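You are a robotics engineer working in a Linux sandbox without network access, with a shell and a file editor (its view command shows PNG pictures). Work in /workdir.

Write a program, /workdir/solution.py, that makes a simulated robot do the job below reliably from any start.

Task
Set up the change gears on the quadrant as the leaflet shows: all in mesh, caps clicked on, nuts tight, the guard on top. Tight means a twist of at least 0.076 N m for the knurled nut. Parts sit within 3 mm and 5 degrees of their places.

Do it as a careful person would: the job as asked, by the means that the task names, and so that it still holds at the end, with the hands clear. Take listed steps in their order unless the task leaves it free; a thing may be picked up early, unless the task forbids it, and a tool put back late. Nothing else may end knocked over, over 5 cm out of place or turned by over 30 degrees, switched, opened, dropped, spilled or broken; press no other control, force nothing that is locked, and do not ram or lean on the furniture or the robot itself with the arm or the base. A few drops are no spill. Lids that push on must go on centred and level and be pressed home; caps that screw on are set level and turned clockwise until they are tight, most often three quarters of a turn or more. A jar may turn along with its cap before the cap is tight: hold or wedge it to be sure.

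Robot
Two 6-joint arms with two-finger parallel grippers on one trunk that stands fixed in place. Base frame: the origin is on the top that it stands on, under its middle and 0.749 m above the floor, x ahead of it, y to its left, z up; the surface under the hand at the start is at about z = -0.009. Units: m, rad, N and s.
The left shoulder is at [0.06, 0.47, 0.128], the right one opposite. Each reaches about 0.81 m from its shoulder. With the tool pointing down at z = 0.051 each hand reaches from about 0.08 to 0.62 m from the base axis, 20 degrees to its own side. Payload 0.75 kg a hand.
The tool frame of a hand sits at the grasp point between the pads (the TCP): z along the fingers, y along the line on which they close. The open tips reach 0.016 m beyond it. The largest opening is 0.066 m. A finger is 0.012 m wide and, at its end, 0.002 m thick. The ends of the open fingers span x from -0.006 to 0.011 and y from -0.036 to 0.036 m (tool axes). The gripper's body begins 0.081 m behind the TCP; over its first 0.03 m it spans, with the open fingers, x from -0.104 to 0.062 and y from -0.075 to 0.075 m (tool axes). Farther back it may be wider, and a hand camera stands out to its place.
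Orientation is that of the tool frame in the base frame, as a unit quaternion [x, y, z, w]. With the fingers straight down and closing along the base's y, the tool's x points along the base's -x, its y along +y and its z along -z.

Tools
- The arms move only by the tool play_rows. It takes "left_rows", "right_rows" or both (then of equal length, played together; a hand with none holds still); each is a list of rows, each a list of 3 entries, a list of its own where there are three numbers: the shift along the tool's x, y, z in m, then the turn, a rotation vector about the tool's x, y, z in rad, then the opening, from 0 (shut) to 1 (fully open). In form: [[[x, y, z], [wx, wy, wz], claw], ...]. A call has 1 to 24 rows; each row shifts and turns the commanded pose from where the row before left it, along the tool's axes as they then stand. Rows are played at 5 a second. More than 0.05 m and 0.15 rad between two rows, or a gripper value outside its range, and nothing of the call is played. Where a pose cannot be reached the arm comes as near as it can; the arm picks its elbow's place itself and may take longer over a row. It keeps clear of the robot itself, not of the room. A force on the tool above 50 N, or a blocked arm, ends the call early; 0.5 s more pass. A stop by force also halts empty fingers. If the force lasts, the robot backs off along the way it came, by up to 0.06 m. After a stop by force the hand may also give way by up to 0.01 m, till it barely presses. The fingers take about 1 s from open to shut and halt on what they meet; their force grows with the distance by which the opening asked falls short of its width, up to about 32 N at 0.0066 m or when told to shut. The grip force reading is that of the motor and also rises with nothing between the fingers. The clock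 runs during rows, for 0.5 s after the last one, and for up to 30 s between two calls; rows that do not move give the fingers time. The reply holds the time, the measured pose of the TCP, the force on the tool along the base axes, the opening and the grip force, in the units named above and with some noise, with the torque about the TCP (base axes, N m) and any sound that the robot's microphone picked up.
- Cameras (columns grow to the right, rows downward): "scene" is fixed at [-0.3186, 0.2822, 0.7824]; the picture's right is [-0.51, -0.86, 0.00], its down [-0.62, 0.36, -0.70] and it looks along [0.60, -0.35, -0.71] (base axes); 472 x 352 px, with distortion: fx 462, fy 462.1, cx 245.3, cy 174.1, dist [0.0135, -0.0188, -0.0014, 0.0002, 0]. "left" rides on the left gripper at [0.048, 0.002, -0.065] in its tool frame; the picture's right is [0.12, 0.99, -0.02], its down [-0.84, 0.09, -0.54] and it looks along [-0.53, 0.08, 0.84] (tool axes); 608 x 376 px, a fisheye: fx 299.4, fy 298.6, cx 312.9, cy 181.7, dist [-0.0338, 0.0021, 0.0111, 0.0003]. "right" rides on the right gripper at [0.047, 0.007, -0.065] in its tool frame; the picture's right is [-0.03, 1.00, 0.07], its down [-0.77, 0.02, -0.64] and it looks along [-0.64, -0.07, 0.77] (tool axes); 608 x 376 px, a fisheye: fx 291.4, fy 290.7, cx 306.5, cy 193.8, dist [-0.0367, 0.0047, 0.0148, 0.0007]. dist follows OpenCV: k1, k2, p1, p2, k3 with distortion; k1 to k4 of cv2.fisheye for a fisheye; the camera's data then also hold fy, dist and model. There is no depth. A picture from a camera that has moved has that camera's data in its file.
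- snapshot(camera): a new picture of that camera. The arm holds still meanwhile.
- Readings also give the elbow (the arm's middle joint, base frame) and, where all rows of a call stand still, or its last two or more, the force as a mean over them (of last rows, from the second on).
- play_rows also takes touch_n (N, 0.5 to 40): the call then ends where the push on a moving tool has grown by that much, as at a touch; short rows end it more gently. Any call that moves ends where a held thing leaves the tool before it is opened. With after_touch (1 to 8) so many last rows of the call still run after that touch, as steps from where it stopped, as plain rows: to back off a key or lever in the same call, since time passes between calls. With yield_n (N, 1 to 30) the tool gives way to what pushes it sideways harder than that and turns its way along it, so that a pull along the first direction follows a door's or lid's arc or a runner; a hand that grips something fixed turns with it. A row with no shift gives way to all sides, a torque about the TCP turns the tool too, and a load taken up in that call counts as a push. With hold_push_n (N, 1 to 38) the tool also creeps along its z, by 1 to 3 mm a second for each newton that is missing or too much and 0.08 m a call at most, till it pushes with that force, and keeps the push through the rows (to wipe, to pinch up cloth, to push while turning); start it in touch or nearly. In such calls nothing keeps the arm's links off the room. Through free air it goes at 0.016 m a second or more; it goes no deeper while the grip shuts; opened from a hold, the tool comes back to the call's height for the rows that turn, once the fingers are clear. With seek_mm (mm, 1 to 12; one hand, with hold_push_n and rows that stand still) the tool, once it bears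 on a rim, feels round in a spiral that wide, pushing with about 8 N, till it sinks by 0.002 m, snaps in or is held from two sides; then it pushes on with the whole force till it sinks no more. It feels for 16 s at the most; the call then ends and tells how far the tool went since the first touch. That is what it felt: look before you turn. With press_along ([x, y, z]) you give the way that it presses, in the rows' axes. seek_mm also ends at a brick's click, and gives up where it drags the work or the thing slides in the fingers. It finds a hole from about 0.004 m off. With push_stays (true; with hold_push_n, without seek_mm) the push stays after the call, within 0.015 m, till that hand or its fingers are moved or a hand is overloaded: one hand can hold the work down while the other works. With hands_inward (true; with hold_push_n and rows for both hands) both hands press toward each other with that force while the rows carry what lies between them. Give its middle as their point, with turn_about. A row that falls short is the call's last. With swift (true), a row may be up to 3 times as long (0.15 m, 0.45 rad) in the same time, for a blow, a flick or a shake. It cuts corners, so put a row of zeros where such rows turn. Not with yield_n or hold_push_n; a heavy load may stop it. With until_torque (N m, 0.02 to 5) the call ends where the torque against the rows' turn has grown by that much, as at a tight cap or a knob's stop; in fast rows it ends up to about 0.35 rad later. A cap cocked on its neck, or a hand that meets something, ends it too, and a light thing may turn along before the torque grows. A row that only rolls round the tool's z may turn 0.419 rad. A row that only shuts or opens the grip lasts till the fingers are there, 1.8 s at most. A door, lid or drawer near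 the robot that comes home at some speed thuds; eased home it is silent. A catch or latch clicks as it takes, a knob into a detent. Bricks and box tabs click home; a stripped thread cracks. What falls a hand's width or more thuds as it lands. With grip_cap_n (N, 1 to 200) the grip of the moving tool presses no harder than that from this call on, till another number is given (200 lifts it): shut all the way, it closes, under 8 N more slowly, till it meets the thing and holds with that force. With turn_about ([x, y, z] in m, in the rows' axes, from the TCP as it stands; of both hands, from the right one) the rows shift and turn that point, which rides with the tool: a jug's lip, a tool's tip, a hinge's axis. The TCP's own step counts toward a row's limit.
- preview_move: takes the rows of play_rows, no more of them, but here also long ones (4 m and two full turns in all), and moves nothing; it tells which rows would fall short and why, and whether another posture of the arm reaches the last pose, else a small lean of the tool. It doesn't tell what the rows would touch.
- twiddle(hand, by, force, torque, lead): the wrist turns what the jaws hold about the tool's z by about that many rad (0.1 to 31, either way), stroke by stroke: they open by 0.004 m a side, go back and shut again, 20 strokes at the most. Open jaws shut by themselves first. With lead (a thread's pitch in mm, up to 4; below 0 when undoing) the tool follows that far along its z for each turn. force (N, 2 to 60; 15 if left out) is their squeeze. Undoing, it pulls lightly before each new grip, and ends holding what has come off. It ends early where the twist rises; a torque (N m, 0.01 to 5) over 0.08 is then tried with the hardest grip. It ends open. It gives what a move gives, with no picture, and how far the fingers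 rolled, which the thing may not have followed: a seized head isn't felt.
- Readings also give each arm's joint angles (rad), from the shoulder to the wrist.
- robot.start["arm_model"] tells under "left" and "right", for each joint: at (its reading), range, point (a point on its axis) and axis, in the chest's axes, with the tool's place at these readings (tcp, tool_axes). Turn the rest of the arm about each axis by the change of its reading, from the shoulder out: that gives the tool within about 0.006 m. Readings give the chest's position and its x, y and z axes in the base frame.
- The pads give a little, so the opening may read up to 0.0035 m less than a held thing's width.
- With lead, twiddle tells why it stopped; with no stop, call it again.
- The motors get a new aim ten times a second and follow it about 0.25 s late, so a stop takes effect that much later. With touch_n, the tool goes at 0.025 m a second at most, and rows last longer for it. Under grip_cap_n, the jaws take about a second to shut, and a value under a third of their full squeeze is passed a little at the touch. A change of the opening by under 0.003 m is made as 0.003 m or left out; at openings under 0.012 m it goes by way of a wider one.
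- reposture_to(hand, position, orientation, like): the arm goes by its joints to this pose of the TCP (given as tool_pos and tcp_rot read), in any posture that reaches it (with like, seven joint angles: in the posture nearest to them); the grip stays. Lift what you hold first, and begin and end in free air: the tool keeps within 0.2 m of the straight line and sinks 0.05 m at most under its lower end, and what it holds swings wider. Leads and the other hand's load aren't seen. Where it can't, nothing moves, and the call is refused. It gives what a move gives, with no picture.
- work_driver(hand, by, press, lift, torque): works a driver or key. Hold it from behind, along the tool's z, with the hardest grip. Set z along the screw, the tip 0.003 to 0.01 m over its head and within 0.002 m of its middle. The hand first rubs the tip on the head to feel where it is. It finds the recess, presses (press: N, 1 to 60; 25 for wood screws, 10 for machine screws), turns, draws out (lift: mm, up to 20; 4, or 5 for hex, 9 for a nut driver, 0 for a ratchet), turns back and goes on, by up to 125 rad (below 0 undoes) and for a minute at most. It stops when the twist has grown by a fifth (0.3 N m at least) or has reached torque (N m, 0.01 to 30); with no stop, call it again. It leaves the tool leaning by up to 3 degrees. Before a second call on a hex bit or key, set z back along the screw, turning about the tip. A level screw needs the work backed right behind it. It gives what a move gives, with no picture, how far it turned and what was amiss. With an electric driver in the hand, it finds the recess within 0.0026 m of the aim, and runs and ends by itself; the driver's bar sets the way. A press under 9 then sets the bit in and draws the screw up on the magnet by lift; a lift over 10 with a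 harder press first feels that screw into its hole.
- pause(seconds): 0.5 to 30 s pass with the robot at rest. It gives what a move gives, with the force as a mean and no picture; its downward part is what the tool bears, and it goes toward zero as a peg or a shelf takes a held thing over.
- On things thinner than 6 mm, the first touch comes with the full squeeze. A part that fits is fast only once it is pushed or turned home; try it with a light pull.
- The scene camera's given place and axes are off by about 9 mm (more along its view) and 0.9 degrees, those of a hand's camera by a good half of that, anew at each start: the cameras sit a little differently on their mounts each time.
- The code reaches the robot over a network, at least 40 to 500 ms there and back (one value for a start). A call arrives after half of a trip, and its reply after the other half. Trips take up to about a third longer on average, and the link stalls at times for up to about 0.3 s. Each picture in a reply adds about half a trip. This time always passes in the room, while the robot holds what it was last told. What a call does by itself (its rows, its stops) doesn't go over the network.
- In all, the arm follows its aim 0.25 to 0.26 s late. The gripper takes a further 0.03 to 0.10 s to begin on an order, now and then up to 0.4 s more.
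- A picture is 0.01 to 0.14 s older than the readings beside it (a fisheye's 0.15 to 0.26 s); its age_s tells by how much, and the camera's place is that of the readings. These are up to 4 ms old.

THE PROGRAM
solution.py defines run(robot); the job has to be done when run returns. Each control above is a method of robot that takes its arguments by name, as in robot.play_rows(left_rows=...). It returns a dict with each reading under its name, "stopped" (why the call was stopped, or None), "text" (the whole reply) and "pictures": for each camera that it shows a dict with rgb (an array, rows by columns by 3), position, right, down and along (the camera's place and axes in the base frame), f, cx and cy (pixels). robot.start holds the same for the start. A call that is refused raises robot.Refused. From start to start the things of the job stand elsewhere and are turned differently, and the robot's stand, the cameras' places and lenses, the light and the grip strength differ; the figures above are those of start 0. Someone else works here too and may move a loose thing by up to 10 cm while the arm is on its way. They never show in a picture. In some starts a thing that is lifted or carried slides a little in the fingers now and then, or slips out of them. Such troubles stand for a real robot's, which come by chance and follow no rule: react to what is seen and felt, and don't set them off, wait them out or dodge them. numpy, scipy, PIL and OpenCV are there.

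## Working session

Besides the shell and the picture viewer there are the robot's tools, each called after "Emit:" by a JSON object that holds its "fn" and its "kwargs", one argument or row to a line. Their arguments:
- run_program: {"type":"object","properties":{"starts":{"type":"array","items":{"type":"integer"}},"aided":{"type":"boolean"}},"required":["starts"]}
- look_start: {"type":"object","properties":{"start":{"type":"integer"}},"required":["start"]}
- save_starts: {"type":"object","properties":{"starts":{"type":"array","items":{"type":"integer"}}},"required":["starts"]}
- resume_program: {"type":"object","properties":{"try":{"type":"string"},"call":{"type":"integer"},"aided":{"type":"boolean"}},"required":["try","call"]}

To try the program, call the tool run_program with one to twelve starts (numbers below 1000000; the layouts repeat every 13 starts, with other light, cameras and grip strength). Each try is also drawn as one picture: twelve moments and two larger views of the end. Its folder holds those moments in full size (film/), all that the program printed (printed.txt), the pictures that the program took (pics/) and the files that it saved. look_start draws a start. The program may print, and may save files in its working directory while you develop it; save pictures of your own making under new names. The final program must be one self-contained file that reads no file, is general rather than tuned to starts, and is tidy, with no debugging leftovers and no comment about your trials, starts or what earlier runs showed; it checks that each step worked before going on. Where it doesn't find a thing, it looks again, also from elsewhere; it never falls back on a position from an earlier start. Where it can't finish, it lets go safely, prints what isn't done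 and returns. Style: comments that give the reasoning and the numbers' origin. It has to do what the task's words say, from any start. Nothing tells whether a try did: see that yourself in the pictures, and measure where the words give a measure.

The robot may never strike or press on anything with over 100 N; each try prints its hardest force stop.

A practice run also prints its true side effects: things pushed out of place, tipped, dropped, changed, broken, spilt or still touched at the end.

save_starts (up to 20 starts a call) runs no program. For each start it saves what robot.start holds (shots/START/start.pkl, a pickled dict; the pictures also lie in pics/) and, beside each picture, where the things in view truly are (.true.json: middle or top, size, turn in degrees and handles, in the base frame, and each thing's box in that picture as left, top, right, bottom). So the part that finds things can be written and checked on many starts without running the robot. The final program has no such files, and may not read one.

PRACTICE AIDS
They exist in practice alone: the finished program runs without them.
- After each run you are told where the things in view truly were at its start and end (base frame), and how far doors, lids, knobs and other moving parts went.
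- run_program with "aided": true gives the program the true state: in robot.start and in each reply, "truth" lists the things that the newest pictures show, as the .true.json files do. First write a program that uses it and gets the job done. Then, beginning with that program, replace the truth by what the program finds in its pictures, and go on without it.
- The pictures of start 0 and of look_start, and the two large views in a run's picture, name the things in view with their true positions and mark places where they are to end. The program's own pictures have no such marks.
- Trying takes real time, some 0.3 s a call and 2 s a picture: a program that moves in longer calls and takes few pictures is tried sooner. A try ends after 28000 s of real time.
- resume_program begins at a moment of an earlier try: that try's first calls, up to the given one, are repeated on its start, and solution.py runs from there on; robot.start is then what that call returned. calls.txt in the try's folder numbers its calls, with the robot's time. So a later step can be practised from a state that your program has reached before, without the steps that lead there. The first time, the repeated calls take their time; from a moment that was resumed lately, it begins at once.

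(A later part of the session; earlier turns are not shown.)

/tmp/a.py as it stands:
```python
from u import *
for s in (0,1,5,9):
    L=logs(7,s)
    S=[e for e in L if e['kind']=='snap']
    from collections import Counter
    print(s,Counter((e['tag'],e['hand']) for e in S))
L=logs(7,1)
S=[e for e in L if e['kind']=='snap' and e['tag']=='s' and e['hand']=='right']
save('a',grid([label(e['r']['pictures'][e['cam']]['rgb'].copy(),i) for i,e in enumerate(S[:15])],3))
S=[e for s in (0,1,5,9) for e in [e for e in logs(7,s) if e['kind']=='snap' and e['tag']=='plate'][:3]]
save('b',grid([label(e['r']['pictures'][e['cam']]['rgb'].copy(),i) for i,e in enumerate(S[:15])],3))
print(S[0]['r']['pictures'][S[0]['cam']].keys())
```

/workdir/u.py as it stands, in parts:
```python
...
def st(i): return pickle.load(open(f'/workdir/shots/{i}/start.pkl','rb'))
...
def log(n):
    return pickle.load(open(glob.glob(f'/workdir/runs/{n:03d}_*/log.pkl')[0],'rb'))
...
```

View /workdir/v/a.png

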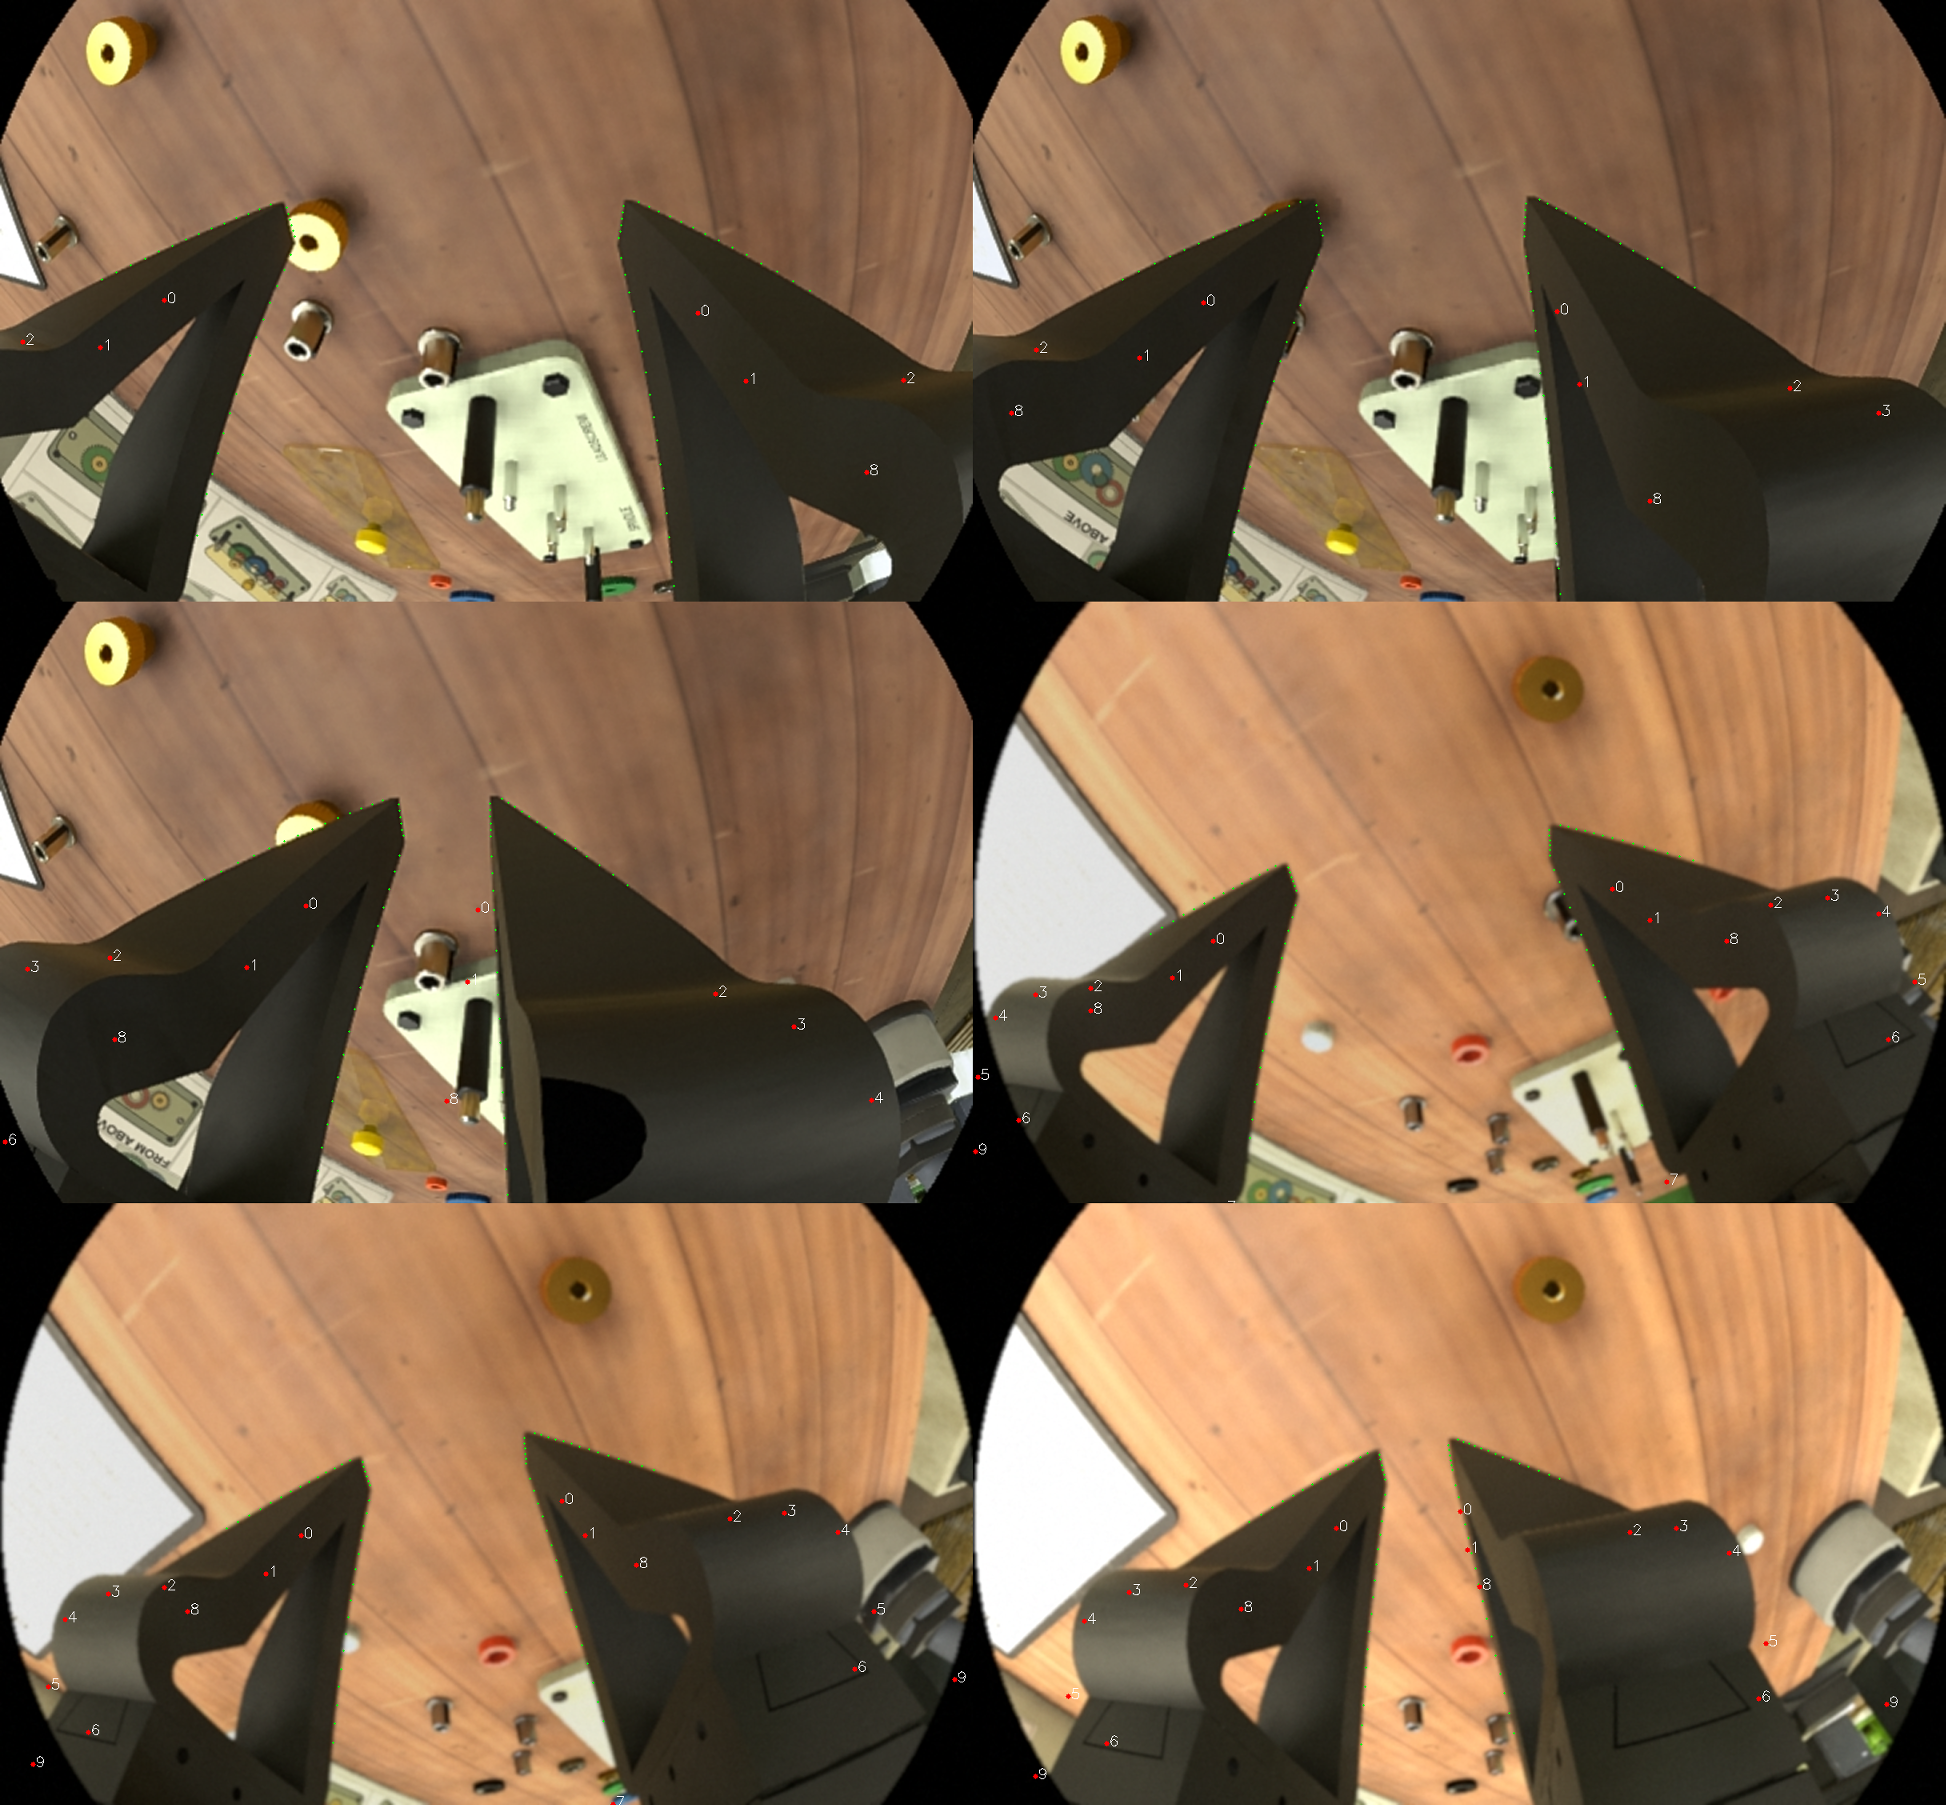

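View /workdir/v/b.png

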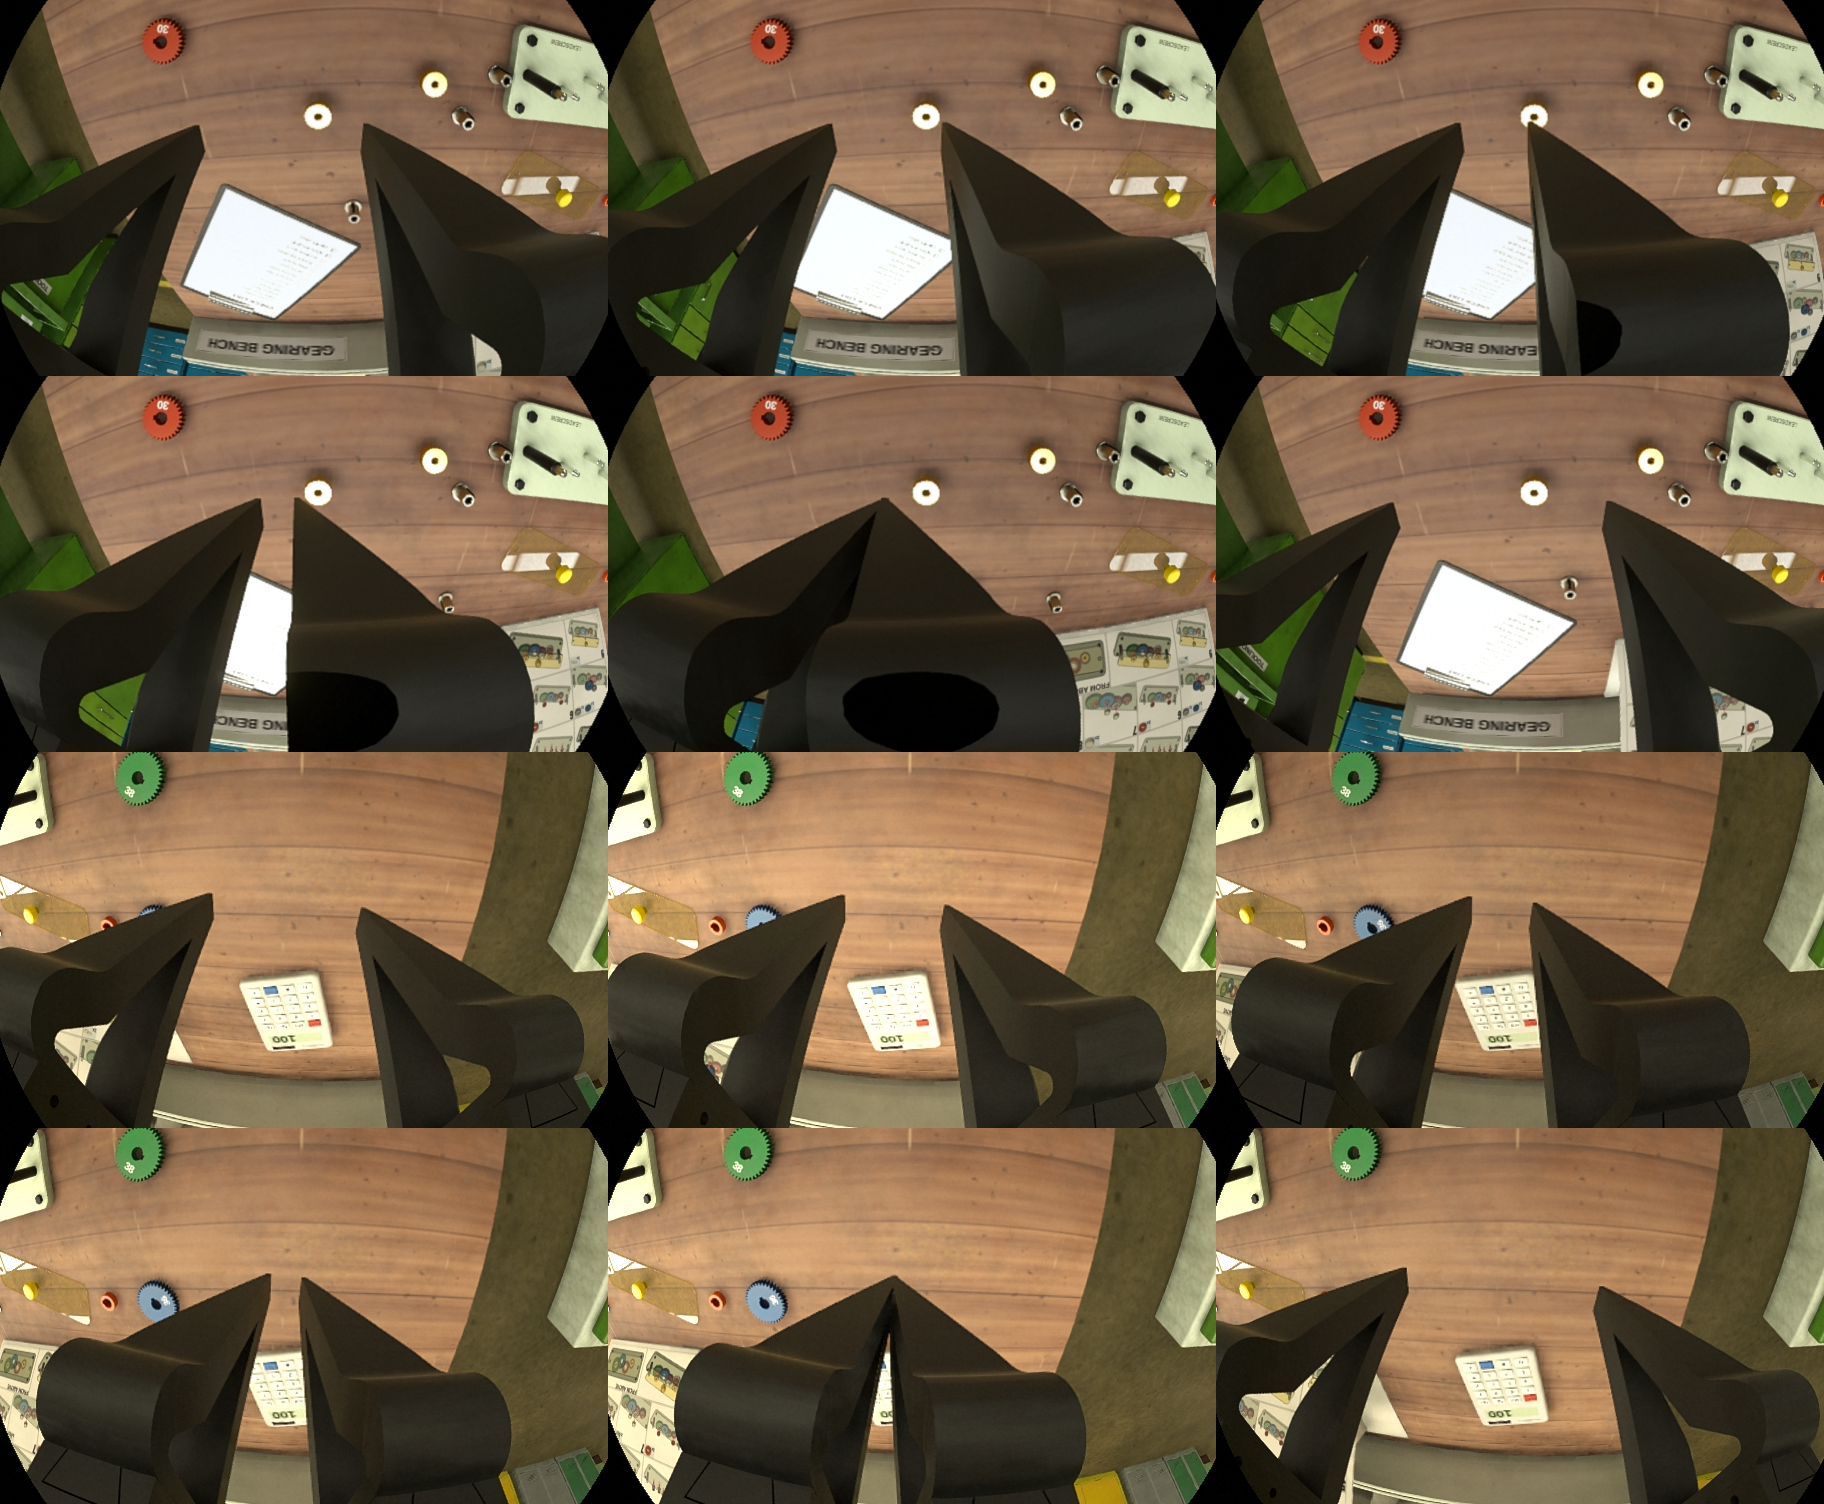

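```bash
cd /workdir && python - < /tmp/a.py
```

```text
0 Counter({('s', 'right'): 16, ('s', 'left'): 16, ('mid', 'right'): 8, ('close', 'right'): 8, ('mid', 'left'): 7, ('close', 'left'): 7, ('g', 'right'): 4, ('plate', 'right'): 4, ('g', 'left'): 4, ('plate', 'left'): 4, ('scene', 'right'): 1})
1 Counter({('s', 'right'): 16, ('s', 'left'): 16, ('mid', 'right'): 11, ('close', 'right'): 10, ('mid', 'left'): 6, ('close', 'left'): 6, ('g', 'right'): 4, ('plate', 'right'): 4, ('g', 'left'): 4, ('plate', 'left'): 4, ('scene', 'right'): 1})
5 Counter({('s', 'right'): 16, ('s', 'left'): 16, ('mid', 'left'): 12, ('mid', 'right'): 8, ('close', 'right'): 8, ('close', 'left'): 7, ('g', 'right'): 4, ('plate', 'right'): 4, ('g', 'left'): 4, ('plate', 'left'): 4, ('scene', 'right'): 1})
9 Counter({('s', 'right'): 16, ('s', 'left'): 16, ('mid', 'right'): 14, ('close', 'right'): 11, ('mid', 'left'): 5, ('close', 'left'): 5, ('g', 'right'): 4, ('plate', 'right'): 4, ('g', 'left'): 4, ('plate', 'left'): 4, ('scene', 'right'): 1})
dict_keys(['position', 'right', 'down', 'along', 'f', 'cx', 'cy', 'fy', 'dist', 'model', 'age_s', 'rgb'])
```

View /workdir/v/b.png

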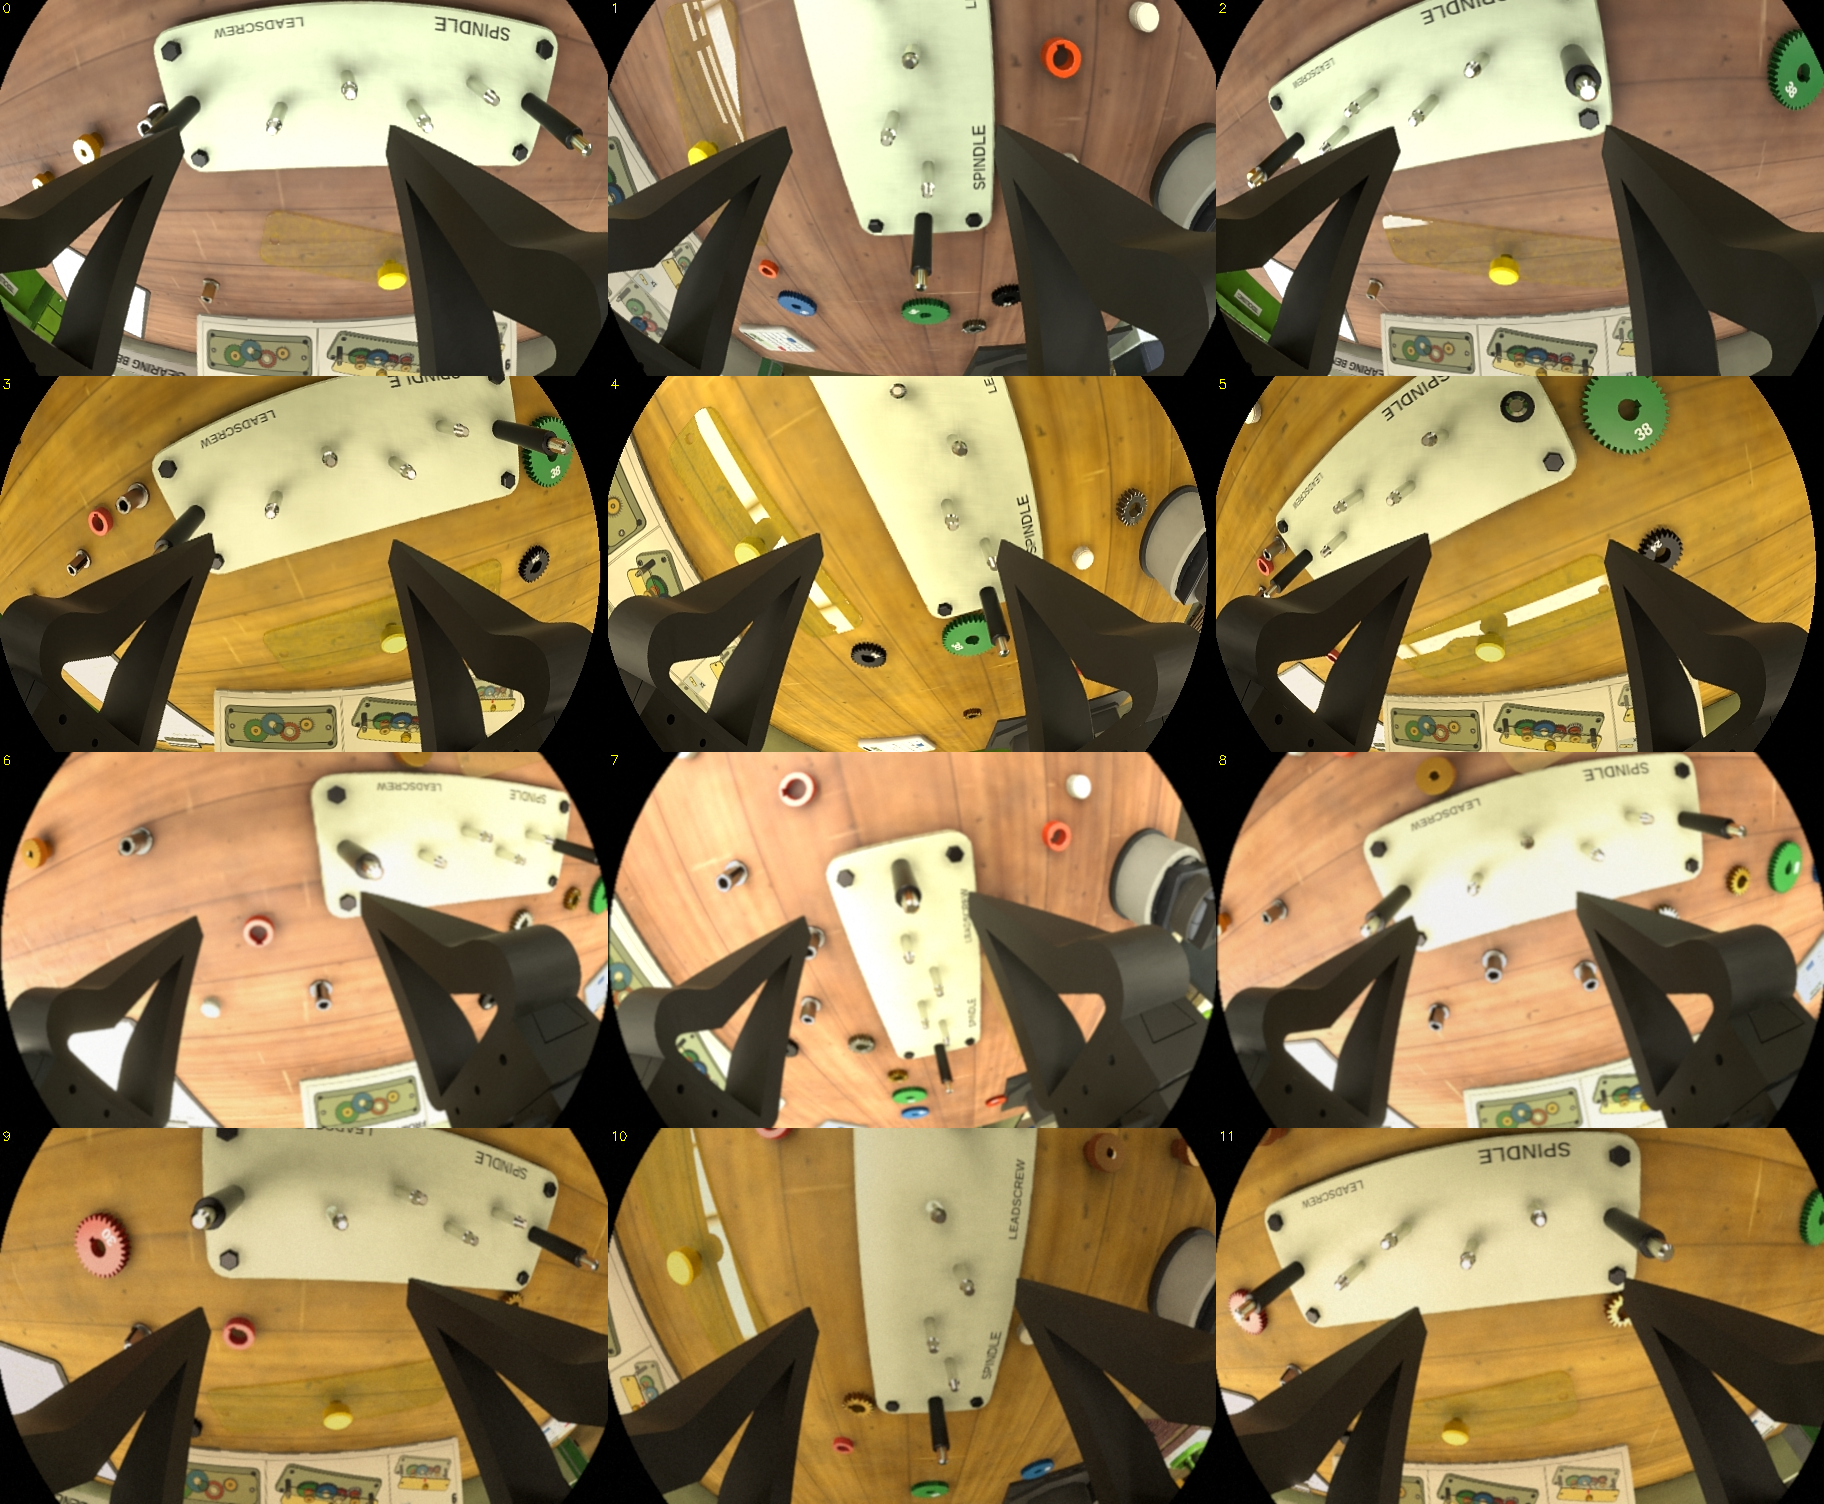

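```bash
cd /workdir && python - <<'E'
from u import *
np.set_printoptions(suppress=True,linewidth=200,precision=2)
for i in range(0,40,2):
    s=st(i); out=[]
    for n in ('left','right'):
        p=s['pictures'][n]; g=p['rgb'].max(2)
        m=(cv2.medianBlur(g,5)<14)[:130]
        v,u=np.nonzero(m&((np.arange(608)<90)|(np.arange(608)>518)))
        r=np.hypot(u-p['cx'],v-p['cy']); 
        vv,uu=np.mgrid[:130,:608]; R=np.hypot(uu-p['cx'],vv-p['cy'])
        rr=R[~m].max()
        t=rr/p['f']
        c=np.log(p['rgb'][:120,100:500].reshape(-1,3)+10.); ch=np.c_[c[:,0]-c[:,1],c[:,1]-c[:,2]]
        out.append('f%3.0f r%3.0f t%.2f ch%s'%(p['f'],rr,t,np.median(ch,0)))
    print(i,p['rgb'].shape,*out)
E
cat dev/kfit.py | head -60
```

```text
0 (376, 608, 3) f299 r331 t1.11 ch[0.26 0.31] f291 r325 t1.12 ch[0.24 0.21]
2 (376, 608, 3) f295 r322 t1.09 ch[0.24 0.72] f292 r317 t1.09 ch[0.26 0.59]
4 (376, 608, 3) f272 r306 t1.12 ch[0.53 0.3 ] f277 r305 t1.10 ch[0.41 0.18]
6 (376, 608, 3) f277 r308 t1.11 ch[0.35 0.37] f298 r332 t1.11 ch[0.26 0.4 ]
8 (376, 608, 3) f264 r305 t1.16 ch[0.22 0.39] f284 r306 t1.08 ch[0.24 0.41]
10 (376, 608, 3) f261 r306 t1.17 ch[0.18 0.36] f274 r315 t1.15 ch[0.24 0.36]
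12 (376, 608, 3) f261 r306 t1.17 ch[0.32 0.38] f255 r306 t1.20 ch[0.34 0.36]
14 (376, 608, 3) f267 r305 t1.14 ch[0.16 0.36] f266 r321 t1.21 ch[0.24 0.39]
16 (376, 608, 3) f275 r312 t1.13 ch[0.32 0.31] f286 r331 t1.15 ch[0.29 0.29]
18 (376, 608, 3) f273 r305 t1.12 ch[0.29 0.2 ] f259 r305 t1.18 ch[0.4  0.23]
20 (376, 608, 3) f274 r309 t1.13 ch[0.45 0.45] f272 r308 t1.13 ch[0.43 0.52]
22 (376, 608, 3) f286 r321 t1.12 ch[0.2  0.28] f300 r329 t1.10 ch[0.14 0.33]
24 (376, 608, 3) f292 r328 t1.12 ch[0.29 0.75] f286 r333 t1.16 ch[0.34 0.53]
26 (376, 608, 3) f271 r305 t1.12 ch[0.45 0.31] f261 r305 t1.17 ch[0.35 0.43]
28 (376, 608, 3) f287 r333 t1.16 ch[0.25 0.47] f282 r316 t1.12 ch[0.3  0.56]
30 (376, 608, 3) f272 r323 t1.19 ch[0.54 0.33] f288 r321 t1.12 ch[0.35 0.46]
32 (376, 608, 3) f285 r328 t1.15 ch[0.16 0.35] f288 r330 t1.14 ch[0.3  0.37]
34 (376, 608, 3) f281 r317 t1.13 ch[0.32 0.62] f275 r308 t1.12 ch[0.25 0.66]
36 (376, 608, 3) f273 r306 t1.12 ch[0.17 0.88] f266 r305 t1.15 ch[-0.07  0.63]
38 (376, 608, 3) f266 r306 t1.15 ch[0.33 0.46] f271 r309 t1.14 ch[0.34 0.6 ]
from sfm import *
from scipy.optimize import least_squares
L=log(4)
S=[e for e in L if e['kind']=='snap' and e['tag']!='g']
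V=[View(e['r']['pictures'][e['cam']]) for e in S]
P,M=pickle.load(open('ba4.pkl','rb'))
for v,e,(p,R,sd) in zip(V,S,P): v.p,v.R,v.sd=p,R,sd; v.e=e
np.set_printoptions(precision=1)
for n in ('right','left'):
    W=[v for v in V if v.e['hand']==n and v.e['tag']=='r' and v.sd[:3].max()<0.0005]
    A=[v for v in V if v.e['hand']==n]
    mp=np.mean([fk(n,v.e['q'])[1].T@(v.p0-fk(n,v.e['q'])[0]) for v in A],0); mR=Rot.from_matrix([fk(n,v.e['q'])[1].T@v.R0 for v in A]).mean().as_matrix()
    print('mount',mp*1000,np.std([fk(n,v.e['q'])[1].T@(v.p0-fk(n,v.e['q'])[0]) for v in A],0)*1000,np.std([Rot.from_matrix(fk(n,v.e['q'])[1].T@v.R0@mR.T).as_rotvec() for v in A],0)*1000)
    for v in A: Rt=v.R0@mR.T; v.q=ik(n,v.p0-Rt@mp,Rt)
    def pred(x,v):
        p,R,_=fk(n,v.q+x[:6]); G=Rot.from_rotvec(x[15:18]).as_matrix()
        return G@(p+R@(mp+x[6:9])-SH(n))+SH(n)+x[12:15],G@R@Rot.from_rotvec(x[9:12]).as_matrix()@mR
    def res(x):
        o=[]
        for v in W:
            p,R=pred(x,v); o.append(np.r_[((v.p-[.3,0,-.009])*(1+x[18])+[.3,0,-.009]-p)*1000,Rot.from_matrix(v.R@R.T).as_rotvec()*300])
        return np.r_[np.ravel(o),x*10]
    r=least_squares(res,np.zeros(19),loss='soft_l1'); x=r.x
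    print(n,len(W),'joint',x[:6]*1000,'cam',x[6:12]*1000,'base',x[12:18]*1000,'scale',x[18]); E=r.fun[:-19].reshape(-1,6); print(E.std(0), np.median(abs(E),0)*1.48)
    def tq(v):
        G=Rot.from_rotvec(x[15:18]).as_matrix(); Rt=G.T@v.R@(Rot.from_rotvec(x[9:12]).as_matrix()@mR).T
        return ik(n,G.T@((v.p-[.3,0,-.009])*(1+x[18])+[.3,0,-.009]-SH(n)-x[12:15])+SH(n)-Rt@(mp+x[6:9]),Rt)
    for v,e in zip(W,E): print(np.round(v.q,2),(v.p-v.p0)*1000,Rot.from_matrix(v.R@v.R0.T).as_rotvec()*57.3,e,(tq(v)-v.q-x[:6])*1000,(v.q-v.e['c'])*1000)
    if n=='right':
        for j in range(6):
            E=[v for v in A if v.e['tag']=='j%d'%j]; c0=A[0].e['c']
            print(j,'q',np.array([(v.q-c0)[j]*1000 for v in E]))
            print('  d',np.array([(tq(v)-v.q-x[:6])[j]*1000 for v in E]))
            print('  pos sd',np.std([(v.p-pred(x,v)[0])*1000 for v in E],0))
```

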